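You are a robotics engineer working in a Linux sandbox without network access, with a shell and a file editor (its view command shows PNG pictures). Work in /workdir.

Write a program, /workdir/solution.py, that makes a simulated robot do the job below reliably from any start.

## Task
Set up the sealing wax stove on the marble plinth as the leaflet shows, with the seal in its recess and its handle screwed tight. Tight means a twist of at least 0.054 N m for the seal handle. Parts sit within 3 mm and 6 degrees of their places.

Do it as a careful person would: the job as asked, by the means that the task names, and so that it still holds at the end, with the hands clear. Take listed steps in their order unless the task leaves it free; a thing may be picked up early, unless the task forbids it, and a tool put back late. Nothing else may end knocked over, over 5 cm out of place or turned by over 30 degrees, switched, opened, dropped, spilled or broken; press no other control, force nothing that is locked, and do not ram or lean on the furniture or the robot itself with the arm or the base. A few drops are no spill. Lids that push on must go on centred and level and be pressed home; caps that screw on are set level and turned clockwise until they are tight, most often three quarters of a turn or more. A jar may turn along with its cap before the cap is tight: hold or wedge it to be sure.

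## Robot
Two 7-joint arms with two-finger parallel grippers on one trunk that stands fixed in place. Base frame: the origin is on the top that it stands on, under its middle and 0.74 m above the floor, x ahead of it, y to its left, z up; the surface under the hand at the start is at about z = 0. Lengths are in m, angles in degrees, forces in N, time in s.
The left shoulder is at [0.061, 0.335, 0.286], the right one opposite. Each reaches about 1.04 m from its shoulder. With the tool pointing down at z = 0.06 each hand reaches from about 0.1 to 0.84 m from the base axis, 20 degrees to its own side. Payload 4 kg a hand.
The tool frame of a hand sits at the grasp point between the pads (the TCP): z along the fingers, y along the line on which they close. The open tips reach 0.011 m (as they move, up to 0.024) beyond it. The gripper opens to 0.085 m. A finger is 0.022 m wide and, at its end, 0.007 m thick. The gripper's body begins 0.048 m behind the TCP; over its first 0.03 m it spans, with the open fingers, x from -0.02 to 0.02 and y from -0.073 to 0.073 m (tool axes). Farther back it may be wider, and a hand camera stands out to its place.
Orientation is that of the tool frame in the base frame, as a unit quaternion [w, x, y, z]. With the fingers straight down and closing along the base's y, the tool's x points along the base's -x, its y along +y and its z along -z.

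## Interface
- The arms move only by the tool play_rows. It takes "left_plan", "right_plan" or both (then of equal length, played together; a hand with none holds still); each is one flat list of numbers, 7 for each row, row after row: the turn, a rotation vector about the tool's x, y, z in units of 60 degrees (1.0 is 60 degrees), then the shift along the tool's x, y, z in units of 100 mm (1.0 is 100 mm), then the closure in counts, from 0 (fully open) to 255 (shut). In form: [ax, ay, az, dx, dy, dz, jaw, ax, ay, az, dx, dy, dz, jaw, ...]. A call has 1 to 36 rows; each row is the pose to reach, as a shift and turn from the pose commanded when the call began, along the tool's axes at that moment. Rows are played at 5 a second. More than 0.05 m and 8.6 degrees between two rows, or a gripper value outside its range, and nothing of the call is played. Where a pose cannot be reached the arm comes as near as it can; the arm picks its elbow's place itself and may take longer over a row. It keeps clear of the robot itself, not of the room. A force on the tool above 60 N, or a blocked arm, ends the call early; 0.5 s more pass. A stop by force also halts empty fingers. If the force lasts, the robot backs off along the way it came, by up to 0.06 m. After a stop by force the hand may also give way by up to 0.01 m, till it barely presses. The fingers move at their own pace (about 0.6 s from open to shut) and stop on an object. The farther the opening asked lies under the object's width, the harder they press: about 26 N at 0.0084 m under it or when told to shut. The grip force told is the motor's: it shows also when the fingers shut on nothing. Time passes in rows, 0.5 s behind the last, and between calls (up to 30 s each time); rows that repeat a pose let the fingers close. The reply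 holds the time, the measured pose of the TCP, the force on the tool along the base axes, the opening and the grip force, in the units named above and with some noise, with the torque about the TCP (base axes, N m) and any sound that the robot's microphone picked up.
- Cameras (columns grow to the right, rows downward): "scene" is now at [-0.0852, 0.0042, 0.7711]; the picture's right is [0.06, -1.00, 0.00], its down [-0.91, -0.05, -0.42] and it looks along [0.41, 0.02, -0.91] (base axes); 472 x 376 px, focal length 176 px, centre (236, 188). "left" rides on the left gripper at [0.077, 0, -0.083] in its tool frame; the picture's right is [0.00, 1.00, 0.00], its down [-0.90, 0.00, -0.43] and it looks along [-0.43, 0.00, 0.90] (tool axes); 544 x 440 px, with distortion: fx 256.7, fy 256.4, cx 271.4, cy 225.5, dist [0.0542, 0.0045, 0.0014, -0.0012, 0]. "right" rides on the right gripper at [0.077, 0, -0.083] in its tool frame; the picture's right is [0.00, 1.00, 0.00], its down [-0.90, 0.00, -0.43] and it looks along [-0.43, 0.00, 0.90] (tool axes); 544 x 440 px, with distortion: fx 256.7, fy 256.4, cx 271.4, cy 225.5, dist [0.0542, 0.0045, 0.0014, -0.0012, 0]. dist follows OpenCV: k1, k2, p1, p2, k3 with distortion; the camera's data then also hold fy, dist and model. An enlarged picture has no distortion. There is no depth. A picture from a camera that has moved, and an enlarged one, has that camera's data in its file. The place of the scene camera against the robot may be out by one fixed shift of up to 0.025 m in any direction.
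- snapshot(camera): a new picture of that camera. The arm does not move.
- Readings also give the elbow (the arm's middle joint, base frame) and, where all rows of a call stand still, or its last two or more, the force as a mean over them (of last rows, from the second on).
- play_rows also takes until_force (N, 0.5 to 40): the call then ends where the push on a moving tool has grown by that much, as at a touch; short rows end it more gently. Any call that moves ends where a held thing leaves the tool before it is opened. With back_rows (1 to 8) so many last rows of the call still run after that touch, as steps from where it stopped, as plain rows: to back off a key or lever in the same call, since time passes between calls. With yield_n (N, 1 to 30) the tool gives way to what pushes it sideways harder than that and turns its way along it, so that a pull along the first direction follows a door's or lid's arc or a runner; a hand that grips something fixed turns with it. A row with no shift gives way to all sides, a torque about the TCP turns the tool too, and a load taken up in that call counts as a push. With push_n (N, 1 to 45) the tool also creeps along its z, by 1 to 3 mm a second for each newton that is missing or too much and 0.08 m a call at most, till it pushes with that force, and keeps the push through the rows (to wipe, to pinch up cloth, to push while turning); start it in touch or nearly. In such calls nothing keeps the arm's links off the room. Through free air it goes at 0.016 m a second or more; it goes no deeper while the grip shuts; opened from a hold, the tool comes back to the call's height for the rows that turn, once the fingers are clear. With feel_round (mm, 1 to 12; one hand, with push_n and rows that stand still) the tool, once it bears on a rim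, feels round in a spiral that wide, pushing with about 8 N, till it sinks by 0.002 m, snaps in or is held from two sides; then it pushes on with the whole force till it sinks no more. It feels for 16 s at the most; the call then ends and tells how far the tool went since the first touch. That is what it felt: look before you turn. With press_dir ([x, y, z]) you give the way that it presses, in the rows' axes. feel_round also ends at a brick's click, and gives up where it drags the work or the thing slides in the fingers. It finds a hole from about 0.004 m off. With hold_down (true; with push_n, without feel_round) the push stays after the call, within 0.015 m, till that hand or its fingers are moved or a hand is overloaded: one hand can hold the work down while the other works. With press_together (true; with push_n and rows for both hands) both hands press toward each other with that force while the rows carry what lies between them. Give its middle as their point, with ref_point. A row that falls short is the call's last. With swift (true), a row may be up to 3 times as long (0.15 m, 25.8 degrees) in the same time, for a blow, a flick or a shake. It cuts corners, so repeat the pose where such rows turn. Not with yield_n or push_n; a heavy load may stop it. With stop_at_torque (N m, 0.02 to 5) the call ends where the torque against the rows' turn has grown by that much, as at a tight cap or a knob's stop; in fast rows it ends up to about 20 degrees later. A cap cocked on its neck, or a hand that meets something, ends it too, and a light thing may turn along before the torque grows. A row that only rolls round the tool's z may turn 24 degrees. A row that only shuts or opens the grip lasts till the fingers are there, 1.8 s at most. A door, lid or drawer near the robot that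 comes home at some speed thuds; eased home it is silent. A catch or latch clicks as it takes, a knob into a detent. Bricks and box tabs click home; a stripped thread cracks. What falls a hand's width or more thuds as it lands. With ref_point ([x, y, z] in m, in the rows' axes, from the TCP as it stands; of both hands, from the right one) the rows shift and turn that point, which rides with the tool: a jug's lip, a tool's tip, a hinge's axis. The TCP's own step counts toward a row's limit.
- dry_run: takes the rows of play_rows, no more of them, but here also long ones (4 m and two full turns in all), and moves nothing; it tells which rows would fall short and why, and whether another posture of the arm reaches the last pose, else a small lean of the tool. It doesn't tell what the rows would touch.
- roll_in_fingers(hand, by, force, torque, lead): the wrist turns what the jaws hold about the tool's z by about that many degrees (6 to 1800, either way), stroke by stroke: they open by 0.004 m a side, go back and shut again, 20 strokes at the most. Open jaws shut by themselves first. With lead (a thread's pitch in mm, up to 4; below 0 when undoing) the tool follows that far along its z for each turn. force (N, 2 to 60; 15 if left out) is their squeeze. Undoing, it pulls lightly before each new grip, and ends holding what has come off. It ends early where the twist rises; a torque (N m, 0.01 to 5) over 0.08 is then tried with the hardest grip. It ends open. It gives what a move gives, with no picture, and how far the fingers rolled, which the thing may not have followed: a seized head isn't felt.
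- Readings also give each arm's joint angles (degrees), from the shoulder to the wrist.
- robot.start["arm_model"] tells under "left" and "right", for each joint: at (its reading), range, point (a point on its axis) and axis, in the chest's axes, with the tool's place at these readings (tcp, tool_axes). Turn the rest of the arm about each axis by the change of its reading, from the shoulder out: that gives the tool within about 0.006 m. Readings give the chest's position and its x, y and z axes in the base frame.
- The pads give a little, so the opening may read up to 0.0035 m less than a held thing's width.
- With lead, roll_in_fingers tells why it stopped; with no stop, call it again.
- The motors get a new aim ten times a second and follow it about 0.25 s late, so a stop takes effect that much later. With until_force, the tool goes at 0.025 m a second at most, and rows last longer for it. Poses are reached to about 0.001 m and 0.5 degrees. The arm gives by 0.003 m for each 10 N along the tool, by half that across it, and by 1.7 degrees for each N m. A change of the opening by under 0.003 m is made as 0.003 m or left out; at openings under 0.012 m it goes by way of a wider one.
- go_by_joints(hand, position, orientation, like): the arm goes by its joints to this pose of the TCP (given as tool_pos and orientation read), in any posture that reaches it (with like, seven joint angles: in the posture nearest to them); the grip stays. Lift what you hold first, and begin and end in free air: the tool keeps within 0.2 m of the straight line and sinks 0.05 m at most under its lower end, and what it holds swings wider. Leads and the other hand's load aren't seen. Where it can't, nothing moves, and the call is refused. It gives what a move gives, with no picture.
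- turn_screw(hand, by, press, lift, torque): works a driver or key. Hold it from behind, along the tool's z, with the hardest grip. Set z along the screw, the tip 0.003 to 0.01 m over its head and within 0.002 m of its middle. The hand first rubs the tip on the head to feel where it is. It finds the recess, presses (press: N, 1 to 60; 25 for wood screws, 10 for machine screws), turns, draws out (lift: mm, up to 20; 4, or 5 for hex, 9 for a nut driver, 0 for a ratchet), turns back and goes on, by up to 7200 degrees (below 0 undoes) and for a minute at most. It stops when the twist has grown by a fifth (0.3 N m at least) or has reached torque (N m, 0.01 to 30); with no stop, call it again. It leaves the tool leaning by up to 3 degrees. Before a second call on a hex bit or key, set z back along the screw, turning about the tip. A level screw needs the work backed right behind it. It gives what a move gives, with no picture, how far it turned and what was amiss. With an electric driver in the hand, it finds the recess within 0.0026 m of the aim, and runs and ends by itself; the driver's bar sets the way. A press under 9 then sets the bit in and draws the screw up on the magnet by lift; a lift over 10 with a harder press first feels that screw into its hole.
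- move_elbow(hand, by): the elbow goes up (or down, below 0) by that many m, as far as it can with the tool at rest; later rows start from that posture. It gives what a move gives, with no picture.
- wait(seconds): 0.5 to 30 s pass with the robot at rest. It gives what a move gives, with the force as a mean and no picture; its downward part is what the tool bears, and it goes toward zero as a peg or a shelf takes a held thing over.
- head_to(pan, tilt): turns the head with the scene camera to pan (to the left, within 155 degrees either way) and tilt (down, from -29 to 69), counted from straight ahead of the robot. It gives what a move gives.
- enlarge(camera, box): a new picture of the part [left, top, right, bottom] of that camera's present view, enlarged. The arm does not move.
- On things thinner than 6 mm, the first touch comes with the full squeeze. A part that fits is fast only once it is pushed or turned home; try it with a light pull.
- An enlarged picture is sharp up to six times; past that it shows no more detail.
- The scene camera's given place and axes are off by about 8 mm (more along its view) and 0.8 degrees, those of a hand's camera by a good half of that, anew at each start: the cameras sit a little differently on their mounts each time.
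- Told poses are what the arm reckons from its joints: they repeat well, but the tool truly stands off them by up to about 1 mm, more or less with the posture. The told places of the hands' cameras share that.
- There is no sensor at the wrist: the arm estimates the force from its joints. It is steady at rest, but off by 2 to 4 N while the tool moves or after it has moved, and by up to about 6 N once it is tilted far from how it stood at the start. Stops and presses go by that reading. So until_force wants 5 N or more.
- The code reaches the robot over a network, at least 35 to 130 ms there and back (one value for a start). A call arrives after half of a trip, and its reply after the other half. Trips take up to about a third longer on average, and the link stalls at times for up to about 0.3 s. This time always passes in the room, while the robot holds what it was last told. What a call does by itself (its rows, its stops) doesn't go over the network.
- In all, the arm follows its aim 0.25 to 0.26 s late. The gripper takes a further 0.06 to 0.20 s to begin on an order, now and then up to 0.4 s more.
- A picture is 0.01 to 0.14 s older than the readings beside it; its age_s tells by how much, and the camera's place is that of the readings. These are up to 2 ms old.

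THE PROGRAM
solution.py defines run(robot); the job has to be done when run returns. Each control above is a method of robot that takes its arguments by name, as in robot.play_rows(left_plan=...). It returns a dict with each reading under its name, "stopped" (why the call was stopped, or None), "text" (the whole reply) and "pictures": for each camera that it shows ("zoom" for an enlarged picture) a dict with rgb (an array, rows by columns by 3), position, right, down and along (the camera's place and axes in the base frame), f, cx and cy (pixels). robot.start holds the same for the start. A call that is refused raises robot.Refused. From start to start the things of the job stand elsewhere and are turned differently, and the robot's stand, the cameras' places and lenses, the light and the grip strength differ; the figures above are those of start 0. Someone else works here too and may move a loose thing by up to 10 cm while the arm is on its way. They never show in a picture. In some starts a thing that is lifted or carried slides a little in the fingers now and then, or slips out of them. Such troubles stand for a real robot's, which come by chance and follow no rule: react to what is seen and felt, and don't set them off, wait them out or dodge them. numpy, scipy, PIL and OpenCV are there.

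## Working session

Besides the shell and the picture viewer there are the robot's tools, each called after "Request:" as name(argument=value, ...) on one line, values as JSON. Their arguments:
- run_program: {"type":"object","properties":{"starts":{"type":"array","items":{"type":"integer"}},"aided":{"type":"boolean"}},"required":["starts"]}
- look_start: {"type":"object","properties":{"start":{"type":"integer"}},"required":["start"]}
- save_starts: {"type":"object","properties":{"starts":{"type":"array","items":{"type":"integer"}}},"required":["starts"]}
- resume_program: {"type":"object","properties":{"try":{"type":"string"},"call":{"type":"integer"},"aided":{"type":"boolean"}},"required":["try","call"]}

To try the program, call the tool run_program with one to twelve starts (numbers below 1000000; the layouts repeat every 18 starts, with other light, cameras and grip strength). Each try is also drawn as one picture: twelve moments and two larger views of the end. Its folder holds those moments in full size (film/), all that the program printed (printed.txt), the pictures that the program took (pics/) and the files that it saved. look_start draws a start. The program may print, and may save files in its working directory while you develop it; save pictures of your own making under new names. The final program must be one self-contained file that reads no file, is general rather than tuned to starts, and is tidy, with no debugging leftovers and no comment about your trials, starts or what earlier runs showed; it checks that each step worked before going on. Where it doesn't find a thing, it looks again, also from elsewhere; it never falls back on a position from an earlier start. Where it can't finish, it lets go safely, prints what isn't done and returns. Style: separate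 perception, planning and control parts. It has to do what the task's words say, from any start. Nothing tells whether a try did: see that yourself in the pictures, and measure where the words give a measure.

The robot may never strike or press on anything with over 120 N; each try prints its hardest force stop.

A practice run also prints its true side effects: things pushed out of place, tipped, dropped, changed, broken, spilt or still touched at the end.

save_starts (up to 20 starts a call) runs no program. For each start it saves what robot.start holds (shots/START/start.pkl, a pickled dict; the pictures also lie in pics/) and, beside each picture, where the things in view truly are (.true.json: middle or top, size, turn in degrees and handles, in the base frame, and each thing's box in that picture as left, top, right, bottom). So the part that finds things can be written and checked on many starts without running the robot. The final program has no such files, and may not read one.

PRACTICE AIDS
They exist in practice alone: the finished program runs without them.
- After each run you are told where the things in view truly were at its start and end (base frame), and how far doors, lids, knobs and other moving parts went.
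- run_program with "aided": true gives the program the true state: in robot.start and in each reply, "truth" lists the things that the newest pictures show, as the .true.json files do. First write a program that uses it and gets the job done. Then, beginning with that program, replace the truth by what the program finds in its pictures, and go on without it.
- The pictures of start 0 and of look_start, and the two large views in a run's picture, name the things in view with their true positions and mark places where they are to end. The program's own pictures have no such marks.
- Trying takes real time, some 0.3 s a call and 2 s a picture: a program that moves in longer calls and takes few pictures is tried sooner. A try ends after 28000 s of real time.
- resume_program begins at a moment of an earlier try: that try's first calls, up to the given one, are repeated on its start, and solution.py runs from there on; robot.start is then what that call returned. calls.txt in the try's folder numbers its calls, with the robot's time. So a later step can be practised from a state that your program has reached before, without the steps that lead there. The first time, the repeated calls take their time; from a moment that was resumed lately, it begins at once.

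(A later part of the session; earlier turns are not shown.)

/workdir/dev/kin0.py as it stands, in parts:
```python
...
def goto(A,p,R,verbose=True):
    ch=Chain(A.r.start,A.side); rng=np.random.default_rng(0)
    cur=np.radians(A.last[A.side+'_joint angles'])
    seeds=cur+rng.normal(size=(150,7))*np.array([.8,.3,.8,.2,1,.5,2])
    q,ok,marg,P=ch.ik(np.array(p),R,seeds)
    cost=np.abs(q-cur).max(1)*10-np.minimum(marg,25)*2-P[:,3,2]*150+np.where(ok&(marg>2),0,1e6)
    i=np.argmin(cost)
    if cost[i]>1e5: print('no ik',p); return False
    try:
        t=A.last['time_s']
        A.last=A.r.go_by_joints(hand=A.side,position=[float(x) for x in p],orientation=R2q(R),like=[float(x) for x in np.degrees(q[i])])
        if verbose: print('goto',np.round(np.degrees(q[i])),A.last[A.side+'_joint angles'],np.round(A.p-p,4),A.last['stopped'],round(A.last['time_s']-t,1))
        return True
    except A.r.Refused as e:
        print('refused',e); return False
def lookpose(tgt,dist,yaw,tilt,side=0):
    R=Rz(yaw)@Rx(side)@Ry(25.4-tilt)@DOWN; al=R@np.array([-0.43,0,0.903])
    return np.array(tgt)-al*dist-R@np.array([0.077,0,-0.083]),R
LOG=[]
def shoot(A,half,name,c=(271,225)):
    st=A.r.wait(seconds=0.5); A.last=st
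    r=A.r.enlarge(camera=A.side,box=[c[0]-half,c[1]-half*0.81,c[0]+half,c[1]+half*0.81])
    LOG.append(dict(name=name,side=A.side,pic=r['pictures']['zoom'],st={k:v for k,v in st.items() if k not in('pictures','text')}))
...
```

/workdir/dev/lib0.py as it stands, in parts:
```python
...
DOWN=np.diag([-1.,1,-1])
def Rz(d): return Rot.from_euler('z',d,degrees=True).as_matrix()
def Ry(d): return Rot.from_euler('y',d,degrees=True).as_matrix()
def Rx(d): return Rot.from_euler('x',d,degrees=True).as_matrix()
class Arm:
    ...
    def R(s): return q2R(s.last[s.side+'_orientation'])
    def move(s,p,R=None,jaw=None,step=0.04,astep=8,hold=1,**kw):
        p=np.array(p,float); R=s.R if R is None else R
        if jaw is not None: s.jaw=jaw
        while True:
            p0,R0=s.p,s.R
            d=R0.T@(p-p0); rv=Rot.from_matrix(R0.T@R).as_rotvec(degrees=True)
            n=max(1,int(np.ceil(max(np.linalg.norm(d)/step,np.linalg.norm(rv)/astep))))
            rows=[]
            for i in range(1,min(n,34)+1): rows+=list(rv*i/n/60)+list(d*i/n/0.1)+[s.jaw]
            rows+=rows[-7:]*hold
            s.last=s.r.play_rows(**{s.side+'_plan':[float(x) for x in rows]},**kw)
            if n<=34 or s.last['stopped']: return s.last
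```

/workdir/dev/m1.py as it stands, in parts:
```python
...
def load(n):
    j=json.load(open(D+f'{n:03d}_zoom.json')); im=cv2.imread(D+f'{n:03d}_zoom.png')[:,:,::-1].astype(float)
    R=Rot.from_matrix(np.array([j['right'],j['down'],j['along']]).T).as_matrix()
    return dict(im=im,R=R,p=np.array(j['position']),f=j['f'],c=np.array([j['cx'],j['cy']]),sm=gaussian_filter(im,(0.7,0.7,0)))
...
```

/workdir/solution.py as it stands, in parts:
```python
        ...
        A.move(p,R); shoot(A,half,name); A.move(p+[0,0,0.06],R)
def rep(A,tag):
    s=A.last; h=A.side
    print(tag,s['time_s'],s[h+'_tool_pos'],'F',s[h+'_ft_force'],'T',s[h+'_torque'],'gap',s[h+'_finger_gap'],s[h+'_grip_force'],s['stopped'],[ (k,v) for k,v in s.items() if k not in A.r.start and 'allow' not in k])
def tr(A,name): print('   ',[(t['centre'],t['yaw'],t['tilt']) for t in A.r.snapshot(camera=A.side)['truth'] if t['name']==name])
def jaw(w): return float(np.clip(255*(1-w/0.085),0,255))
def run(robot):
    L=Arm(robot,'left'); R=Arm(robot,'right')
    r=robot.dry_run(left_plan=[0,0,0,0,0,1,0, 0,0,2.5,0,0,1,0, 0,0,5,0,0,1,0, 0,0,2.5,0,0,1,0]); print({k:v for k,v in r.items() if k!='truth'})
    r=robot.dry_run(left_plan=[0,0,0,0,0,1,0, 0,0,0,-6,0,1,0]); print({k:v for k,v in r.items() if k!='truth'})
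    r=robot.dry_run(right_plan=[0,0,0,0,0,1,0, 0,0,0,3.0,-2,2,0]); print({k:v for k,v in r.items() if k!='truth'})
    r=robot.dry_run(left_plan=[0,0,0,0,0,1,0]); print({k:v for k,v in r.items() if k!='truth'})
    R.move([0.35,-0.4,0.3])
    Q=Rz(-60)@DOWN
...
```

View /workdir/dev/v.png

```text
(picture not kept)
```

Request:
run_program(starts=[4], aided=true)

```text
start 4: the program ran to its end; ended at 102 s after 73 calls; force stops 0; side effects: none; picture: runs/007_start4/film.png
truly, at the start (base frame, m): marble plinth middle [0.3, -0.065, 0.026], turned -90.0 degrees; tea light middle [0.421, -0.048, 0.019], turned -111.0 degrees; brass pillar middle [0.26, 0.235, 0.046], turned -90.0 degrees; brass pillar middle [0.26, 0.175, 0.046], turned -90.0 degrees; brass pillar middle [0.33, 0.235, 0.046], turned -90.0 degrees; brass pillar middle [0.33, 0.175, 0.046], turned -90.0 degrees; stove plate middle [0.36, 0.095, 0.027], turned -90.0 degrees; melting spoon middle [0.295, -0.39, 0.019], turned -90.0 degrees; square seal head middle [0.266, -0.188, 0.025], turned 110.0 degrees; seal handle middle [0.221, -0.358, 0.024], turned -86.0 degrees; wax stove leaflet middle [0.604, -0.148, 0.133], turned -92.0 degrees; blue project board middle [0.34, -0.065, 0.012], turned -90.0 degrees; towel middle [0.315, 0.558, 0.008], its own corners [[0.434, 0.708, 0.003], [0.252, 0.722, 0.001], [0.238, 0.407, 0.001], [0.368, 0.401, 0.001]], 44% lying open
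truly, at the end (base frame, m): marble plinth middle [0.3, -0.065, 0.026], turned -90.0 degrees; tea light middle [0.421, -0.048, 0.019], turned -111.0 degrees; brass pillar middle [0.279, -0.009, 0.059], turned -90.0 degrees; brass pillar middle [0.279, -0.051, 0.059], turned -90.0 degrees; brass pillar middle [0.321, -0.009, 0.059], turned -90.0 degrees; brass pillar middle [0.321, -0.051, 0.059], turned -90.0 degrees; stove plate middle [0.299, -0.031, 0.087], turned -90.0 degrees; melting spoon middle [0.295, -0.39, 0.019], turned -90.0 degrees; square seal head middle [0.266, -0.188, 0.025], turned 110.0 degrees; seal handle middle [0.226, -0.358, 0.024], turned -13.0 degrees; blue project board middle [0.34, -0.065, 0.012], turned -90.0 degrees; wax stove leaflet middle [0.604, -0.148, 0.133], turned -92.0 degrees
9, 61.0]
stopped in row 3 (left hand): it sank and bears again, or is held from two sides; the commanded pose is now the measured one
push 64.8 [0.3207, -0.0104, 0.0853] F [-0.3, 4.4, 18.2] T [-0.27, 0.1, 0.18] gap 0.0122 44.7 None [('left_mean force', [-0.18, 4.25, 17.3]), ('right_mean force', [1.21, 0.64, -0.01])]
open 66.5 [0.3208, -0.0102, 0.0782] F [0.0, 1.7, 1.8] T [-0.24, -0.05, 0.21] gap 0.0217 0.0 None []
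at 71.2 [0.2594, 0.235, 0.0728] F [0.5, 1.5, 1.5] T [-0.09, -0.07, 0.16] gap 0.0217 0.0 None []
shut 72.5 [0.2606, 0.2347, 0.0728] F [-2.9, 0.8, 2.2] T [0.07, -0.08, 0.16] gap 0.0122 45.1 None []
lifted 73.7 [0.2599, 0.2358, 0.1401] F [1.4, -0.9, 0.1] T [0.21, 0.1, 0.03] gap 0.0122 44.9 None []
hover 77.5 [0.2792, -0.0086, 0.099] F [-0.7, 0.2, 0.6] T [-0.15, -0.26, 0.38] gap 0.0122 44.7 None [('left_mean force', [-0.19, -0.08, 0.03]), ('right_mean force', [1.54, 0.64, -0.19])]
down 79.5 [0.2792, -0.0086, 0.0857] F [2.0, 0.6, 3.1] T [-0.15, 0.08, 0.36] gap 0.0122 44.8 stopped in row 7 (left hand): the force on the tool changed by as much as was asked; the commanded pose now lies on the row's line, as far along as the tool got [('stopped in row 7 (left hand)', "the force on the tool changed by as much as was asked; the commanded pose now lies on the row's line, as far along as the tool got")]
push 81.0 [0.2792, -0.0089, 0.0856] F [0.8, 3.6, 19.1] T [0.02, 0.14, 0.36] gap 0.0122 44.6 None [('left_mean force', [0.81, 3.47, 17.26]), ('right_mean force', [1.54, 0.65, -0.21])]
open 82.8 [0.2784, -0.0089, 0.0778] F [1.2, -0.2, 1.9] T [-0.07, 0.08, 0.11] gap 0.0217 0.1 None []
    [([0.279, -0.009, 0.059], -90.0, 0), ([0.279, -0.051, 0.059], -90.0, 0), ([0.321, -0.009, 0.059], -90.0, 0), ([0.321, -0.051, 0.059], -90.0, 0)]
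plate 88.5 [0.361, 0.0948, 0.0402] F [0.2, -0.2, 1.0] T [-0.09, -0.1, 0.11] gap 0.0581 45.0 None []
down 96.1 [0.2999, -0.03, 0.1002] F [-0.7, 1.0, 2.4] T [-0.15, -0.11, 0.06] gap 0.0581 44.7 stopped in row 6 (left hand): the force on the tool changed by as much as was asked; the commanded pose now lies on the row's line, as far along as the tool got [('stopped in row 6 (left hand)', "the force on the tool changed by as much as was asked; the commanded pose now lies on the row's line, as far along as the tool got")]
push 97.7 [0.3002, -0.0311, 0.0999] F [1.1, 1.9, 19.3] T [0.04, 0.66, 0.02] gap 0.0581 45.4 None [('left_mean force', [1.02, 1.71, 17.18]), ('right_mean force', [1.52, 0.56, -0.31])]
    [([0.299, -0.031, 0.087], -90.0, 0)]
```

```bash
cd /workdir; cat runs/007*/printed.txt | cut -c1-700 | head -64
```

```text
{'stopped': None, 'text': 'left hand would fall short: row 2, 3 (row 2: joint 6, 7 at its end (1 is at the shoulder); short by 0.002 m and 76.0 degrees; another posture of the arm reaches the last pose)', 'left hand would fall short': 'row 2, 3 (row 2: joint 6, 7 at its end (1 is at the shoulder); short by 0.002 m and 76.0 degrees; another posture of the arm reaches the last pose)', 'pictures': {}}
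{'stopped': None, 'text': 'left hand would fall short: row 2 (row 2: joint 7 at its end (1 is at the shoulder); short by 0.28 m and 0.0 degrees; no clear posture reaches the last pose from here)', 'left hand would fall short': 'row 2 (row 2: joint 7 at its end (1 is at the shoulder); short by 0.28 m and 0.0 degrees; no clear posture reaches the last pose from here)', 'pictures': {}}
{'stopped': None, 'text': 'right hand would fall short: row 2 (row 2: joint 4 at its end (1 is at the shoulder); short by 0.082 m and 0.0 degrees; no clear posture reaches the last pose from here)', 'right hand would fall short': 'row 2 (row 2: joint 4 at its end (1 is at the shoulder); short by 0.082 m and 0.0 degrees; no clear posture reaches the last pose from here)', 'pictures': {}}
{'stopped': None, 'text': 'every row is in reach', 'every row is in reach': '', 'pictures': {}}
jaw60 8.9 [0.3301, 0.1749, 0.1399] F [0.9, 0.5, 2.3] T [-0.02, 0.06, 0.02] gap 0.0654 0.0 None [('left_mean force', [0.83, 0.56, 2.26]), ('right_mean force', [1.56, 1.09, 0.12])]
jaw120 10.1 [0.33, 0.1749, 0.1399] F [1.9, -0.3, 0.2] T [0.14, 0.15, 0.01] gap 0.0452 0.0 None [('left_mean force', [1.89, -0.33, 0.26]), ('right_mean force', [1.57, 1.09, 0.1])]
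jaw170 11.3 [0.3301, 0.1749, 0.1398] F [1.4, -0.6, 1.8] T [0.13, 0.07, 0.07] gap 0.0285 0.0 None [('left_mean force', [1.4, -0.64, 1.83]), ('right_mean force', [1.56, 1.1, 0.1])]
jaw200 12.5 [0.33, 0.1748, 0.1411] F [0.3, 0.0, 0.2] T [0.07, -0.08, 0.05] gap 0.0182 0.0 None [('left_mean force', [0.32, 0.03, 0.25]), ('right_mean force', [1.55, 1.11, 0.1])]
at 15.4 [0.3287, 0.1752, 0.0728] F [0.4, -1.0, 2.8] T [0.09, 0.01, 0.23] gap 0.0213 0.1 None []
shut 16.8 [0.3309, 0.1748, 0.073] F [0.5, -1.5, 2.4] T [0.1, 0.03, 0.2] gap 0.0122 44.7 None []
lifted 18.0 [0.3294, 0.1751, 0.1395] F [0.4, -2.4, 0.4] T [0.2, 0.05, 0.04] gap 0.0122 44.9 None []
hover 21.4 [0.3217, -0.0514, 0.0984] F [1.1, 0.2, 1.2] T [-0.1, 0.17, 0.25] gap 0.0122 44.5 None [('left_mean force', [1.07, 0.0, 0.65]), ('right_mean force', [1.45, 0.74, 0.34])]
down 24.7 [0.3217, -0.0511, 0.0858] F [1.1, 0.0, 5.0] T [-0.08, -0.07, 0.27] gap 0.0122 44.8 stopped in row 7 (left hand): the force on the tool changed by as much as was asked; the commanded pose now lies on the row's line, as far along as the tool got [('stopped in row 7 (left hand)', "the force on the tool changed by as much as was asked; the commanded pose now lies on the row's line, as far along as the tool got")]
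push 26.3 [0.3214, -0.0513, 0.0858] F [0.7, 3.1, 21.1] T [0.15, -0.06, 0.26] gap 0.0122 44.3 None [('left_mean force', [0.98, 2.44, 17.91]), ('right_mean force', [1.44, 0.75, 0.3])]
open 28.1 [0.3202, -0.0509, 0.0776] F [0.2, -0.5, 2.0] T [0.03, -0.05, 0.16] gap 0.0217 0.0 None []
at 32.7 [0.2602, 0.1744, 0.0734] F [0.2, -0.3, 1.0] T [0.08, -0.01, 0.23] gap 0.0217 0.0 None []
shut 33.5 [0.2603, 0.1753, 0.0735] F [0.5, -2.6, 1.4] T [0.26, 0.01, 0.25] gap 0.0122 45.0 None []
lifted 34.7 [0.2597, 0.1751, 0.1394] F [0.5, 1.4, 0.1] T [-0.28, -0.02, 0.11] gap 0.0122 44.8 None []
hover 38.1 [0.2802, -0.0507, 0.0992] F [0.4, -0.8, 2.7] T [0.06, -0.1, 0.18] gap 0.0122 44.7 None [('left_mean force', [0.42, -0.54, 2.15]), ('right_mean force', [1.43, 0.77, 0.14])]
down 41.3 [0.2798, -0.0506, 0.0863] F [0.6, -0.9, 4.1] T [0.08, 0.11, 0.24] gap 0.0122 45.0 stopped in row 7 (left hand): the force on the tool changed by as much as was asked; the commanded pose now lies on the row's line, as far along as the tool got [('stopped in row 7 (left hand)', "the force on the tool changed by as much as was asked; the commanded pose now lies on the row's line, as far along as the tool got")]
push 42.9 [0.2799, -0.0509, 0.0862] F [-0.3, 2.7, 18.8] T [0.25, 0.18, 0.24] gap 0.0122 44.4 None [('left_mean force', [-0.21, 2.33, 17.52]), ('right_mean force', [1.42, 0.74, 0.15])]
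open 44.6 [0.2797, -0.0509, 0.079] F [0.5, -0.5, 2.7] T [0.03, -0.11, 0.15] gap 0.0217 0.0 None []
at 49.5 [0.3295, 0.2344, 0.0728] F [1.0, 0.4, 1.6] T [-0.01, 0.11, 0.21] gap 0.0217 0.1 None []
shut 50.8 [0.3304, 0.235, 0.0731] F [-0.4, 0.1, 0.5] T [-0.02, -0.03, 0.16] gap 0.0122 44.7 None []
lifted 52.0 [0.3299, 0.2349, 0.14] F [0.6, 1.0, -0.1] T [-0.14, 0.18, 0.1] gap 0.0122 44.4 None []
hover 55.6 [0.3214, -0.0066, 0.0983] F [1.0, -1.7, 1.2] T [0.26, 0.18, 0.19] gap 0.0122 44.8 None [('left_mean force', [1.07, -1.84, 0.91]), ('right_mean force', [1.17, 0.62, 0.04])]
down 57.0 [0.3206, -0.0066, 0.0945] F [0.5, -0.2, 3.2] T [0.19, 0.2, 0.22] gap 0.0122 44.6 stopped in row 4 (left hand): the force on the tool changed by as much as was asked; the commanded pose now lies on the row's line, as far along as the tool got [('stopped in row 4 (left hand)', "the force on the tool changed by as much as was asked; the commanded pose now lies on the row's line, as far along as the tool got")]
feel 63.2 [0.3206, -0.0101, 0.0854] F [1.3, 1.1, 3.1] T [-0.39, 0.01, 0.19] gap 0.0122 45.4 stopped in row 3 (left hand): it sank and bears again, or is held from two sides; the commanded pose is now the measured one [('left_mean force', [0.32, 1.21, 9.11]), ('right_mean force', [1.21, 0.65, 0.01]), ('the left tool went since the first touch', [-0.0005, -0.0033, -0.0089]), ('stopped in row 3 (left hand)', 'it sank and bears again, or is held from two sides; the commanded pose is now the measured one')]
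e: 0.0
right_joint angles: [-89.9, 14.7, -90.2, 106.7, 15.3, 73.9, 175.3]
right_elbow: [0.0479, -0.4299, 0.6938]
left joints allow a turn about the tool's z of: [20.0, -360.0]
the left tool went since the first touch: [-0.0005, -0.0033, -0.0089]
chest position: [-0.0, -0.0, 0.2859]
chest axes: [[1.0, 0.0, 0.0], [0.0, 1.0, 0.0], [0.0, 0.0, 1.0]]
head pan, tilt: [-9.9, 61.0]
stopped in row 3 (left hand): it sank and bears again, or is held from two sides; the commanded pose is now the measured one
push 64.8 [0.3207, -0.0104, 0.0853] F [-0.3, 4.4, 18.2] T [-0.27, 0.1, 0.18] gap 0.0122 44.7 None [('left_mean force', [-0.18, 4.25, 17.3]), ('right_mean force', [1.21, 0.64, -0.01])]
open 66.5 [0.3208, -0.0102, 0.0782] F [0.0, 1.7, 1.8] T [-0.24, -0.05, 0.21] gap 0.0217 0.0 None []
at 71.2 [0.2594, 0.235, 0.0728] F [0.5, 1.5, 1.5] T [-0.09, -0.07, 0.16] gap 0.0217 0.0 None []
shut 72.5 [0.2606, 0.2347, 0.0728] F [-2.9, 0.8, 2.2] T [0.07, -0.08, 0.16] gap 0.0122 45.1 None []
lifted 73.7 [0.2599, 0.2358, 0.1401] F [1.4, -0.9, 0.1] T [0.21, 0.1, 0.03] gap 0.0122 44.9 None []
hover 77.5 [0.2792, -0.0086, 0.099] F [-0.7, 0.2, 0.6] T [-0.15, -0.26, 0.38] gap 0.0122 44.7 None [('left_mean force', [-0.19, -0.08, 0.03]), ('right_mean force', [1.54, 0.64, -0.19])]
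down 79.5 [0.2792, -0.0086, 0.0857] F [2.0, 0.6, 3.1] T [-0.15, 0.08, 0.36] gap 0.0122 44.8 stopped in row 7 (left hand): the force on the tool changed by as much as was asked; the commanded pose now lies on the row's line, as far along as the tool got [('stopped in row 7 (left hand)', "the force on the tool changed by as much as was asked; the commanded pose now lies on the row's line, as far along as the tool got")]
push 81.0 [0.2792, -0.0089, 0.0856] F [0.8, 3.6, 19.1] T [0.02, 0.14, 0.36] gap 0.0122 44.6 None [('left_mean force', [0.81, 3.47, 17.26]), ('right_mean force', [1.54, 0.65, -0.21])]
open 82.8 [0.2784, -0.0089, 0.0778] F [1.2, -0.2, 1.9] T [-0.07, 0.08, 0.11] gap 0.0217 0.1 None []
    [([0.279, -0.009, 0.059], -90.0, 0), ([0.279, -0.051, 0.059], -90.0, 0), ([0.321, -0.009, 0.059], -90.0, 0), ([0.321, -0.051, 0.059], -90.0, 0)]
plate 88.5 [0.361, 0.0948, 0.0402] F [0.2, -0.2, 1.0] T [-0.09, -0.1, 0.11] gap 0.0581 45.0 None []
down 96.1 [0.2999, -0.03, 0.1002] F [-0.7, 1.0, 2.4] T [-0.15, -0.11, 0.06] gap 0.0581 44.7 stopped in row 6 (left hand): the force on the tool changed by as much as was asked; the commanded pose now lies on the row's line, as far along as the tool got [('stopped in row 6 (left hand)', "the force on the tool changed by as much as was asked; the commanded pose now lies on the row's line, as far along as the tool got")]
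push 97.7 [0.3002, -0.0311, 0.0999] F [1.1, 1.9, 19.3] T [0.04, 0.66, 0.02] gap 0.0581 45.4 None [('left_mean force', [1.02, 1.71, 17.18]), ('right_mean force', [1.52, 0.56, -0.31])]
    [([0.299, -0.031, 0.087], -90.0, 0)]
```

```bash
cd /workdir; python3 - <<'E'
s=open('dev/lib0.py').read()
s=s.replace("""            p0,R0=s.p,s.R
""","""            p0,R0=(s.p,s.R) if s.cmd is None else s.cmd
""").replace("s.jaw=0\n","s.jaw=0; s.cmd=None\n").replace("""            if n<=34 or""","""            k=min(n,34)/n; s.cmd=None if s.last['stopped'] else (p0+R0@d*k,R0@Rot.from_rotvec(rv*k,degrees=True).as_matrix())
            if n<=34 or""")
open('dev/lib0.py','w').write(s)
s=open('dev/kin0.py').read()
s=s.replace("        if verbose:","        A.cmd=None\n        if verbose:")
s+='''
def rep(A,tag):
    s=A.last; h=A.side
    print(tag,s['time_s'],s[h+'_tool_pos'],'F',s[h+'_ft_force'],'T',s[h+'_torque'],'gap',s[h+'_finger_gap'],s[h+'_grip_force'],(s['stopped'] or '')[:90],[ (k,v) for k,v in s.items() if k not in A.r.start and 'allow' not in k and 'stopped' not in k and 'mean' not in k])
def jaw(w): return float(np.clip(255*(1-w/0.0855),0,255))
def truth(A,name,cam=None):
    t=[t for t in A.r.wait(seconds=0.5)['truth'] if t['name']==name]
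    print('   ',[(x['centre'],x['yaw'],x['tilt'],x['foot_top_z']) for x in t]); return t[0] if t else None
def back(pic,u,z):
    d=pic['along']+pic['right']*(u[0]-pic['cx'])/pic['f']+pic['down']*(u[1]-pic['cy'])/pic['f']
    return pic['position']+d*(z-pic['position'][2])/d[2]
'''
open('dev/kin0.py','w').write(s)
E
cat dev/lib0.py dev/kin0.py > solution.py; cat >> solution.py <<'E'
def direction(A,c,z):
    p,Q=lookpose(c,0.2,0,0); A.move(p,Q); shoot(A,80,'top')
    pic=LOG[-1]['pic']; hsv=cv2.cvtColor(pic['rgb'],cv2.COLOR_RGB2HSV)
    m=((hsv[...,0]<30)&(hsv[...,1]>70)).astype(np.uint8)
    n,lab,st,ce=cv2.connectedComponentsWithStats(cv2.morphologyEx(m,cv2.MORPH_OPEN,np.ones((5,5))))
    k=1+np.argmax(st[1:,4]/(1+np.linalg.norm(ce[1:]-[272,221],axis=1)/30))
    v,u=np.nonzero(lab==k); U=np.c_[u,v].astype(float); mu=U.mean(0); e=np.linalg.eigh(np.cov(U.T))[1][:,1]
    t=(U-mu)@e
    if t.max()<-t.min(): e=-e
    d=back(pic,mu+e*50,z)-back(pic,mu,z); return d/np.linalg.norm(d)
def run(robot):
  L=Arm(robot,'left'); R=Arm(robot,'right')
  T={t['name']:t for t in robot.start['truth']}
  try:
    pl=T['marble plinth']; ax=Rz(pl['yaw'])[:,0]; rec=np.array(pl['centre'])+0.052*ax; rec=rec[:2]
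    w90=lambda a:(a+45)%90-45
    if abs(pl['yaw']-69)<2:
        # spoon geometry
        L.move([0.35,0.3,0.3])
        sp=T['melting spoon']; a=Rz(sp['yaw'])[:,0]; c=np.array(sp['centre'])
        p,Q=lookpose(c,0.22,0,0); R.move(p,Q); shoot(R,90,'spoon')
        g=c-0.03*a; g[2]=0.05; Q=Rz(sp['yaw'])@DOWN
        R.move(g+[0,0,0.05],Q,jaw=jaw(0.03)); R.move(g,Q); R.move(g,Q,jaw=255,hold=0); rep(R,'grip'); R.move(g+[0,0,0.1],Q); shoot(R,200,'held',(271,230))
        Q=DOWN; R.move([0.33,-0.1,0.22],Q)
        p,Q2=lookpose([0.355,-0.1,0.195],0.18,-90,88); goto(L,p,Q2); shoot(L,90,'side')
        R.move([0.33,-0.1,0.22],Ry(0)@Rx(35)@DOWN); shoot(L,90,'side')
        return
    L.move([0.35,0.35,0.3])
    h=T['square seal head']; c=np.array(h['centre'])[:2]; Q=Rz(w90(h['yaw']))@DOWN
    R.move([*c,0.12],Q,jaw=jaw(0.04)); R.move([*c,0.043],Q); R.move([*c,0.043],Q,jaw=255,hold=0); rep(R,'head')
    R.move([*c,0.1],Q); Q=Rz(w90(pl['yaw']))@DOWN; R.move([*rec,0.1],Q); R.move([*rec,0.072],Q); shoot(R,70,'heldhead',(271,290))
    R.move([*rec,0.055],Q,step=0.004,hold=0,until_force=6); rep(R,'down')
    if R.p[2]>0.065:
        R.last=robot.play_rows(right_plan=[0,0,0,0,0,0,255]*3,push_n=12,feel_round=3); R.cmd=None; rep(R,'feel')
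    R.move(R.p,Q,jaw=jaw(0.04),hold=0); R.move([*rec,0.12],Q); shoot(R,50,'head',(271,250)); truth(R,'square seal head')
    hd=T['seal handle']; c=np.array(hd['centre']); d=direction(R,c,0.022); c=np.array(truth(R,'seal handle')['centre']); yaw=np.degrees(np.arctan2(d[1],d[0])); print('dir',yaw)
    al=35
    k=c-d*0.022; k[2]=0.0245
    Q=Rz(yaw)@Ry(-al)@DOWN; g=k-Q[:,2]*0.017
    if not goto(R,g-Q[:,2]*0.08,Q):
        Q=Q@Rz(180); goto(R,g-Q[:,2]*0.08,Q)
    R.move(g,Q,jaw=jaw(0.042)); R.move(g,Q,jaw=255,hold=0); rep(R,'handle'); R.move(g+[0,0,0.15],Q); shoot(R,130,'heldhandle',(271,240))
    axis=d*np.cos(np.radians(6))+[0,0,-np.sin(np.radians(6))]
    foot=Q.T@(k+axis*0.0595-g)
    up=Rot.from_rotvec(np.cross(axis,[0,0,-1])/np.linalg.norm(np.cross(axis,[0,0,-1]))*np.radians(84)).as_matrix()@Q
    for want in (90,pl['yaw']+180,pl['yaw']+120,pl['yaw']-120):
        Q2=Rz(want-np.degrees(np.arctan2(up[1,2],up[0,2])))@up
        if abs((want-pl['yaw'])%360-180)<100 and goto(R,np.array([*rec,0.15])-Q2@foot,Q2): break
    R.move(np.array([*rec,0.063])-Q2@foot,Q2); shoot(R,90,'overstud',(271,200))
    R.move(np.array([*rec,0.04])-Q2@foot,Q2,step=0.004,hold=0,until_force=6); rep(R,'down'); print('foot',R.p+Q2@foot); shoot(R,90,'onstud',(271,200)); truth(R,'seal handle')
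    p=R.p; R.move(p,Q2,jaw=jaw(0.045),hold=0); R.move(p-Q2[:,2]*0.05,Q2); R.move(p-Q2[:,2]*0.05+[0,0,0.08],Q2); t=truth(R,'seal handle')
    Q=Rz(pl['yaw']+180)@DOWN
    if not goto(R,[*rec,0.2],Q): Q=Q@Rz(180); goto(R,[*rec,0.2],Q)
    shoot(R,80,'standing',(271,250)); t=truth(R,'seal handle')
    z=t['foot_top_z'][1]-0.008
    R.move([*rec,z],Q,jaw=jaw(0.04)); rep(R,'above')
    for i in range(3):
        R.last=robot.roll_in_fingers(hand='right',by=720,lead=1.25,force=15,torque=0.1); R.cmd=None; rep(R,'roll'); print(R.last['text'].split('head pan')[1]); 
        shoot(R,110,'rolled',(271,290)); truth(R,'seal handle')
        if 'twist' in R.last['text']: break
    R.move([*rec,0.2],Q)
  finally:
    pickle.dump(LOG,open('log.pkl','wb'))
E
```

```text
(no output)
```

Request:
run_program(starts=[4,1,9], aided=true)

```text
start 4: the program ran to its end; ended at 113 s after 57 calls; force stops 0; side effects: none; picture: runs/008_start4/film.png
truly, at the start (base frame, m): marble plinth middle [0.3, -0.065, 0.026], turned -90.0 degrees; tea light middle [0.421, -0.048, 0.019], turned -111.0 degrees; brass pillar middle [0.26, 0.235, 0.046], turned -90.0 degrees; brass pillar middle [0.26, 0.175, 0.046], turned -90.0 degrees; brass pillar middle [0.33, 0.235, 0.046], turned -90.0 degrees; brass pillar middle [0.33, 0.175, 0.046], turned -90.0 degrees; stove plate middle [0.36, 0.095, 0.027], turned -90.0 degrees; melting spoon middle [0.295, -0.39, 0.019], turned -90.0 degrees; square seal head middle [0.266, -0.188, 0.025], turned 110.0 degrees; seal handle middle [0.221, -0.358, 0.024], turned -86.0 degrees; wax stove leaflet middle [0.604, -0.148, 0.133], turned -92.0 degrees; blue project board middle [0.34, -0.065, 0.012], turned -90.0 degrees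; towel middle [0.315, 0.558, 0.008], its own corners [[0.434, 0.708, 0.003], [0.252, 0.722, 0.001], [0.238, 0.407, 0.001], [0.368, 0.401, 0.001]], 44% lying open
truly, at the end (base frame, m): marble plinth middle [0.315, -0.066, 0.026], turned -109.0 degrees; tea light middle [0.421, -0.048, 0.019], turned -111.0 degrees; brass pillar middle [0.26, 0.235, 0.046], turned -90.0 degrees; brass pillar middle [0.26, 0.175, 0.046], turned -90.0 degrees; brass pillar middle [0.33, 0.235, 0.046], turned -90.0 degrees; brass pillar middle [0.33, 0.175, 0.046], turned -90.0 degrees; stove plate middle [0.36, 0.095, 0.027], turned -90.0 degrees; square seal head middle [0.297, -0.115, 0.043], turned 72.0 degrees; seal handle middle [0.472, -0.158, 0.021], turned -80.0 degrees; blue project board middle [0.34, -0.065, 0.012], turned -90.0 degrees; wax stove leaflet middle [0.604, -0.148, 0.133], turned -92.0 degrees; towel middle [0.315, 0.558, 0.008], its own corners [[0.434, 0.708, 0.003], [0.252, 0.722, 0.001], [0.238, 0.407, 0.001], [0.368, 0.401, 0.001]], 44% lying open
 [0.3001, -0.1171, 0.0608] F [1.0, 0.1, 2.3] T [-0.05, 0.36, 0.03] gap 0.0239 44.6 stopped in row 5 (right hand): the force on the tool changed by as much as was asked; the  []
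    [([0.3, -0.117, 0.043], 90.0, 0, [0.029, 0.056])]
    [([0.226, -0.358, 0.024], -13.0, 84, [0.001, 0.047])]
dir -88.85220011738862
goto [ -94.  -35. -130.  136.    2.   42.   52.] [-92.3, -36.1, -128.3, 135.8, 0.3, 42.0, 54.3] [-0.      0.0002 -0.0002] None 7.6
handle 32.5 [0.2251, -0.3265, 0.0384] F [-1.8, 0.7, 1.4] T [0.18, -0.3, 0.25] gap 0.0289 44.7  []
refused it found no way there; nothing moved
refused it found no way there; nothing moved
no ik [ 0.28888884 -0.12341503  0.220653  ]
goto [  0.  35. -17.  99. -24.  85. 144.] [-0.8, 35.0, -18.0, 99.0, -23.7, 84.2, 142.9] [-0.      0.0002 -0.0001] None 6.8
down 46.3 [0.3114, -0.1236, 0.126] F [2.1, -0.1, 1.7] T [-0.05, 0.17, 0.12] gap 0.0289 44.3 stopped in row 4 (right hand): the force on the tool changed by as much as was asked; the  []
foot [ 0.30028884 -0.11718497  0.055347  ]
    [([0.302, -0.118, 0.094], -8.0, 0, [0.056, 0.131])]
    [([0.472, -0.158, 0.021], -80.0, 74, [-0.008, 0.05])]
goto [-82. -31. -95. 116. 146. -65.  92.] [-81.5, -31.1, -94.3, 116.2, 145.4, -65.5, 92.5] [ 0.0003 -0.0003  0.    ] None 12.7
    [([0.472, -0.158, 0.021], -80.0, 74, [-0.008, 0.05])]
above 69.6 [0.3003, -0.1161, 0.0579] F [-3.8, -1.2, 47.0] T [-0.24, 0.63, 0.24] gap 0.0327 12.7  []
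roll 81.3 [0.2984, -0.1163, 0.0591] F [0.3, 0.8, 0.4] T [-0.22, -0.08, 0.1] gap 0.0361 0.1 the twist at the wrist rose to the torque asked for [('fingers rolled', 2.0), ('strokes', 2)]
, tilt: [-9.9, 61.0]
fingers rolled: 2.0
strokes: 2
stopped: the twist at the wrist rose to the torque asked for
    [([0.472, -0.158, 0.021], -80.0, 74, [-0.008, 0.05])]
roll 95.3 [0.2986, -0.1158, 0.0591] F [-0.1, -0.4, -0.4] T [-0.04, 0.06, -0.08] gap 0.0361 0.2 the twist at the wrist rose to the torque asked for [('fingers rolled', 2.0), ('strokes', 2)]
, tilt: [-9.9, 61.0]
fingers rolled: 2.0
strokes: 2
stopped: the twist at the wrist rose to the torque asked for
    [([0.472, -0.158, 0.021], -80.0, 74, [-0.008, 0.05])]
roll 109.2 [0.2978, -0.1156, 0.0593] F [0.1, -0.2, 0.3] T [-0.08, 0.09, 0.06] gap 0.0361 0.0 the twist at the wrist rose to the torque asked for [('fingers rolled', 2.0), ('strokes', 2)]
, tilt: [-9.9, 61.0]
fingers rolled: 2.0
strokes: 2
stopped: the twist at the wrist rose to the torque asked for
    [([0.472, -0.158, 0.021], -80.0, 74, [-0.008, 0.05])]

start 1: the program ran to its end; ended at 272 s after 56 calls; force stops 0; side effects: none; picture: runs/008_start1/film.png
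truly, at the start (base frame, m): marble plinth middle [0.355, -0.088, 0.026], turned -19.0 degrees; tea light middle [0.208, 0.042, 0.019], turned 45.0 degrees; brass pillar middle [0.26, 0.235, 0.046], turned -90.0 degrees; brass pillar middle [0.26, 0.175, 0.046], turned -90.0 degrees; brass pillar middle [0.33, 0.235, 0.046], turned -90.0 degrees; brass pillar middle [0.33, 0.175, 0.046], turned -90.0 degrees; stove plate middle [0.36, 0.095, 0.027], turned -90.0 degrees; melting spoon middle [0.394, -0.325, 0.024], turned -31.0 degrees; square seal head middle [0.205, -0.23, 0.025], turned -61.0 degrees; seal handle middle [0.236, -0.321, 0.024], turned 142.0 degrees; wax stove leaflet middle [0.605, -0.097, 0.133], turned -90.0 degrees; blue project board middle [0.34, -0.065, 0.012], turned -90.0 degrees
truly, at the end (base frame, m): marble plinth middle [0.355, -0.088, 0.026], turned -19.0 degrees; tea light middle [0.208, 0.042, 0.019], turned 45.0 degrees; brass pillar middle [0.26, 0.235, 0.046], turned -90.0 degrees; brass pillar middle [0.26, 0.175, 0.046], turned -90.0 degrees; brass pillar middle [0.33, 0.235, 0.046], turned -90.0 degrees; brass pillar middle [0.33, 0.175, 0.046], turned -90.0 degrees; stove plate middle [0.36, 0.095, 0.027], turned -90.0 degrees; melting spoon middle [0.394, -0.326, 0.024], turned -31.0 degrees; square seal head middle [0.205, -0.23, 0.025], turned -61.0 degrees; seal handle middle [0.404, -0.102, 0.067], turned -123.0 degrees; blue project board middle [0.34, -0.065, 0.012], turned -90.0 degrees; wax stove leaflet middle [0.605, -0.097, 0.133], turned -90.0 degrees; towel middle [0.315, 0.558, 0.008], its own corners [[0.434, 0.708, 0.003], [0.252, 0.722, 0.001], [0.238, 0.407, 0.001], [0.367, 0.402, 0.001]], 44%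 lying open
head 7.4 [0.2134, -0.2291, 0.123] F [-0.1, 0.1, -0.7] T [-0.32, -0.05, 0.08] gap 0.0 32.5  []
down 14.8 [0.414, -0.1068, 0.1343] F [0.9, 1.1, 0.2] T [-0.49, 0.15, 0.15] gap 0.0 32.8  []
feel 36.5 [0.4138, -0.1041, 0.0587] F [-4.2, -1.4, 8.0] T [-0.4, -0.13, -0.09] gap 0.0 34.8  [('the right tool went since the first touch', [0.0, 0.0028, 0.0])]
    [([0.205, -0.23, 0.025], -61.0, 0, [0.011, 0.038])]
    [([0.239, -0.317, 0.024], 70.0, 84, [0.001, 0.047])]
dir 146.16009162026515
goto [ -2.  37.  23. 113. -20.  69.   5.] [-3.0, 37.2, 22.2, 113.3, -19.7, 68.8, 4.5] [-0.0001  0.0003  0.    ] None 8.7
handle 60.5 [0.2672, -0.3321, 0.0391] F [5.1, 6.6, 0.1] T [0.08, -0.15, -0.2] gap 0.0333 45.2  []
goto [-31.  27. -37. 121. -49.  47. 125.] [-31.3, 27.0, -36.5, 120.6, -48.9, 47.1, 125.6] [ 0.     -0.0003  0.0003] None 8.9
down 76.5 [0.4037, -0.1179, 0.1096] F [0.9, -0.9, -1.1] T [0.01, -0.25, 0.19] gap 0.0285 44.8  []
foot [ 0.4037     -0.10506994  0.038947  ]
    [([0.404, -0.105, 0.074], -121.0, 3, [0.036, 0.113])]
    [([0.405, -0.104, 0.067], -123.0, 0, [0.029, 0.104])]
goto [  -6.   32.  -58.  101. -150.  -64.   98.] [-5.7, 32.6, -58.8, 101.0, -149.3, -64.3, 98.0] [-0.0003  0.0005  0.0001] None 7.7
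    [([0.405, -0.104, 0.067], -123.0, 0, [0.029, 0.104])]
above 93.9 [0.4037, -0.1049, 0.0955] F [0.7, -0.4, 0.6] T [-0.11, 0.04, 0.04] gap 0.04 0.1  []
roll 143.1 [0.4043, -0.1035, 0.0961] F [0.4, -1.3, -0.7] T [-0.15, -0.05, 0.13] gap 0.0411 0.0  [('fingers rolled', 720.0), ('strokes', 5)]
, tilt: [-1.7, 65.9]
fingers rolled: 720.0
strokes: 5
    [([0.404, -0.105, 0.067], -124.0, 0, [0.029, 0.104])]
roll 204.4 [0.4058, -0.102, 0.0966] F [0.5, 0.8, -0.2] T [-0.33, 0.13, -0.11] gap 0.0407 0.0  [('fingers rolled', 720.0), ('strokes', 6)]
, tilt: [-1.7, 65.9]
fingers rolled: 720.0
strokes: 6
    [([0.406, -0.102, 0.067], -124.0, 0, [0.029, 0.104])]
roll 265.9 [0.4042, -0.1019, 0.097] F [1.1, 1.1, -0.4] T [-0.21, 0.11, -0.08] gap 0.0414 0.0  [('fingers rolled', 720.0), ('strokes', 6)]
, tilt: [-1.7, 65.9]
fingers rolled: 720.0
strokes: 6
    [([0.404, -0.102, 0.067], -123.0, 0, [0.029, 0.104])]

start 9: the program ran to its end; ended at 25 s after 17 calls; force stops 0; side effects: wax spoon is still touched; picture: runs/008_start9/film.png
truly, at the start (base frame, m): marble plinth middle [0.29, -0.156, 0.026], turned 69.0 degrees; tea light middle [0.161, 0.082, 0.019], turned -43.0 degrees; brass pillar middle [0.28, 0.235, 0.046], turned -90.0 degrees; brass pillar middle [0.28, 0.175, 0.046], turned -90.0 degrees; stove plate middle [0.31, 0.095, 0.027], turned -90.0 degrees; melting spoon middle [0.339, -0.345, 0.025], turned -5.0 degrees; square seal head middle [0.151, -0.092, 0.025], turned 145.0 degrees; seal handle middle [0.196, -0.288, 0.024], turned -12.0 degrees; wax stove leaflet middle [0.55, -0.071, 0.133], turned -91.0 degrees; blue project board middle [0.29, -0.065, 0.012], turned -90.0 degrees
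truly, at the end (base frame, m): marble plinth middle [0.29, -0.156, 0.026], turned 69.0 degrees; tea light middle [0.161, 0.082, 0.019], turned -43.0 degrees; brass pillar middle [0.21, 0.235, 0.046], turned -90.0 degrees; brass pillar middle [0.21, 0.175, 0.046], turned -90.0 degrees; brass pillar middle [0.28, 0.235, 0.046], turned -90.0 degrees; brass pillar middle [0.28, 0.175, 0.046], turned -90.0 degrees; stove plate middle [0.31, 0.095, 0.027], turned -90.0 degrees; melting spoon middle [0.361, -0.086, 0.199], turned 1.0 degrees; square seal head middle [0.151, -0.092, 0.025], turned 145.0 degrees; seal handle middle [0.198, -0.284, 0.024], turned 60.0 degrees; blue project board middle [0.29, -0.065, 0.012], turned -90.0 degrees; wax stove leaflet middle [0.55, -0.071, 0.133], turned -91.0 degrees
grip 9.1 [0.3086, -0.3422, 0.05] F [0.2, -0.1, -0.4] T [0.02, -0.04, -0.15] gap 0.0124 39.9  []
goto [-16.  34. -43. 130.  90. -36. 155.] [-16.5, 34.2, -44.0, 130.0, 89.8, -35.2, 155.1] [ 0.0001  0.0008 -0.    ] None 19.0
```

```bash
cd /workdir; for d in runs/008*; do echo $d; head -14 $d/printed.txt | cut -c1-260; done; ls -ld --time-style=full-iso runs/008*
```

```text
runs/008_start1
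head 7.4 [0.2134, -0.2291, 0.123] F [-0.1, 0.1, -0.7] T [-0.32, -0.05, 0.08] gap 0.0 32.5  []
down 14.8 [0.414, -0.1068, 0.1343] F [0.9, 1.1, 0.2] T [-0.49, 0.15, 0.15] gap 0.0 32.8  []
feel 36.5 [0.4138, -0.1041, 0.0587] F [-4.2, -1.4, 8.0] T [-0.4, -0.13, -0.09] gap 0.0 34.8  [('the right tool went since the first touch', [0.0, 0.0028, 0.0])]
    [([0.205, -0.23, 0.025], -61.0, 0, [0.011, 0.038])]
    [([0.239, -0.317, 0.024], 70.0, 84, [0.001, 0.047])]
dir 146.16009162026515
goto [ -2.  37.  23. 113. -20.  69.   5.] [-3.0, 37.2, 22.2, 113.3, -19.7, 68.8, 4.5] [-0.0001  0.0003  0.    ] None 8.7
handle 60.5 [0.2672, -0.3321, 0.0391] F [5.1, 6.6, 0.1] T [0.08, -0.15, -0.2] gap 0.0333 45.2  []
goto [-31.  27. -37. 121. -49.  47. 125.] [-31.3, 27.0, -36.5, 120.6, -48.9, 47.1, 125.6] [ 0.     -0.0003  0.0003] None 8.9
down 76.5 [0.4037, -0.1179, 0.1096] F [0.9, -0.9, -1.1] T [0.01, -0.25, 0.19] gap 0.0285 44.8  []
foot [ 0.4037     -0.10506994  0.038947  ]
    [([0.404, -0.105, 0.074], -121.0, 3, [0.036, 0.113])]
    [([0.405, -0.104, 0.067], -123.0, 0, [0.029, 0.104])]
goto [  -6.   32.  -58.  101. -150.  -64.   98.] [-5.7, 32.6, -58.8, 101.0, -149.3, -64.3, 98.0] [-0.0003  0.0005  0.0001] None 7.7
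runs/008_start4
head 7.5 [0.2658, -0.1886, 0.0429] F [1.2, -0.1, -0.9] T [-0.25, 0.11, -0.11] gap 0.0239 44.9  []
down 13.9 [0.3001, -0.1171, 0.0608] F [1.0, 0.1, 2.3] T [-0.05, 0.36, 0.03] gap 0.0239 44.6 stopped in row 5 (right hand): the force on the tool changed by as much as was asked; the  []
    [([0.3, -0.117, 0.043], 90.0, 0, [0.029, 0.056])]
    [([0.226, -0.358, 0.024], -13.0, 84, [0.001, 0.047])]
dir -88.85220011738862
goto [ -94.  -35. -130.  136.    2.   42.   52.] [-92.3, -36.1, -128.3, 135.8, 0.3, 42.0, 54.3] [-0.      0.0002 -0.0002] None 7.6
handle 32.5 [0.2251, -0.3265, 0.0384] F [-1.8, 0.7, 1.4] T [0.18, -0.3, 0.25] gap 0.0289 44.7  []
refused it found no way there; nothing moved
refused it found no way there; nothing moved
no ik [ 0.28888884 -0.12341503  0.220653  ]
goto [  0.  35. -17.  99. -24.  85. 144.] [-0.8, 35.0, -18.0, 99.0, -23.7, 84.2, 142.9] [-0.      0.0002 -0.0001] None 6.8
down 46.3 [0.3114, -0.1236, 0.126] F [2.1, -0.1, 1.7] T [-0.05, 0.17, 0.12] gap 0.0289 44.3 stopped in row 4 (right hand): the force on the tool changed by as much as was asked; the  []
foot [ 0.30028884 -0.11718497  0.055347  ]
    [([0.302, -0.118, 0.094], -8.0, 0, [0.056, 0.131])]
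runs/008_start9
grip 9.1 [0.3086, -0.3422, 0.05] F [0.2, -0.1, -0.4] T [0.02, -0.04, -0.15] gap 0.0124 39.9  []
goto [-16.  34. -43. 130.  90. -36. 155.] [-16.5, 34.2, -44.0, 130.0, 89.8, -35.2, 155.1] [ 0.0001  0.0008 -0.    ] None 19.0
drwxr-xr-x 4 agent agent 4096 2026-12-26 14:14:28.399622491 +0000 runs/008_start1
drwxr-xr-x 4 agent agent 4096 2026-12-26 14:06:54.231605891 +0000 runs/008_start4
drwxr-xr-x 4 agent agent 4096 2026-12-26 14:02:47.311596867 +0000 runs/008_start9
```

```bash
cd /workdir; cat > dev/show.py <<'E'
import sys,pickle,cv2,numpy as np
def grid(ims,fn='dev/v.png',cols=3,size=(544,442)):
    ims=[cv2.resize(i,size,interpolation=cv2.INTER_AREA) for i in ims]
    while len(ims)%cols: ims.append(ims[0]*0)
    cv2.imwrite(fn,np.vstack([np.hstack(ims[i:i+cols]) for i in range(0,len(ims),cols)]))
def label(im,t):
    im=np.ascontiguousarray(im); cv2.putText(im,t,(4,22),0,0.8,(0,0,255),2); return im
E
python3 -c "
import sys; sys.path.insert(0,'dev')
from show import *
ims=[]
for d,ks in (('008_start4',(0,1,3,4,5)),('008_start9',(1,2,3)),('007_start4',(1,))):
  log=pickle.load(open(f'runs/{d}/log.pkl','rb'))
  for k in ks: ims.append(label(log[k]['pic']['rgb'][::-1,::-1,::-1],log[k]['name']))
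grid(ims,size=(500,406))"
```

```text
(no output)
```

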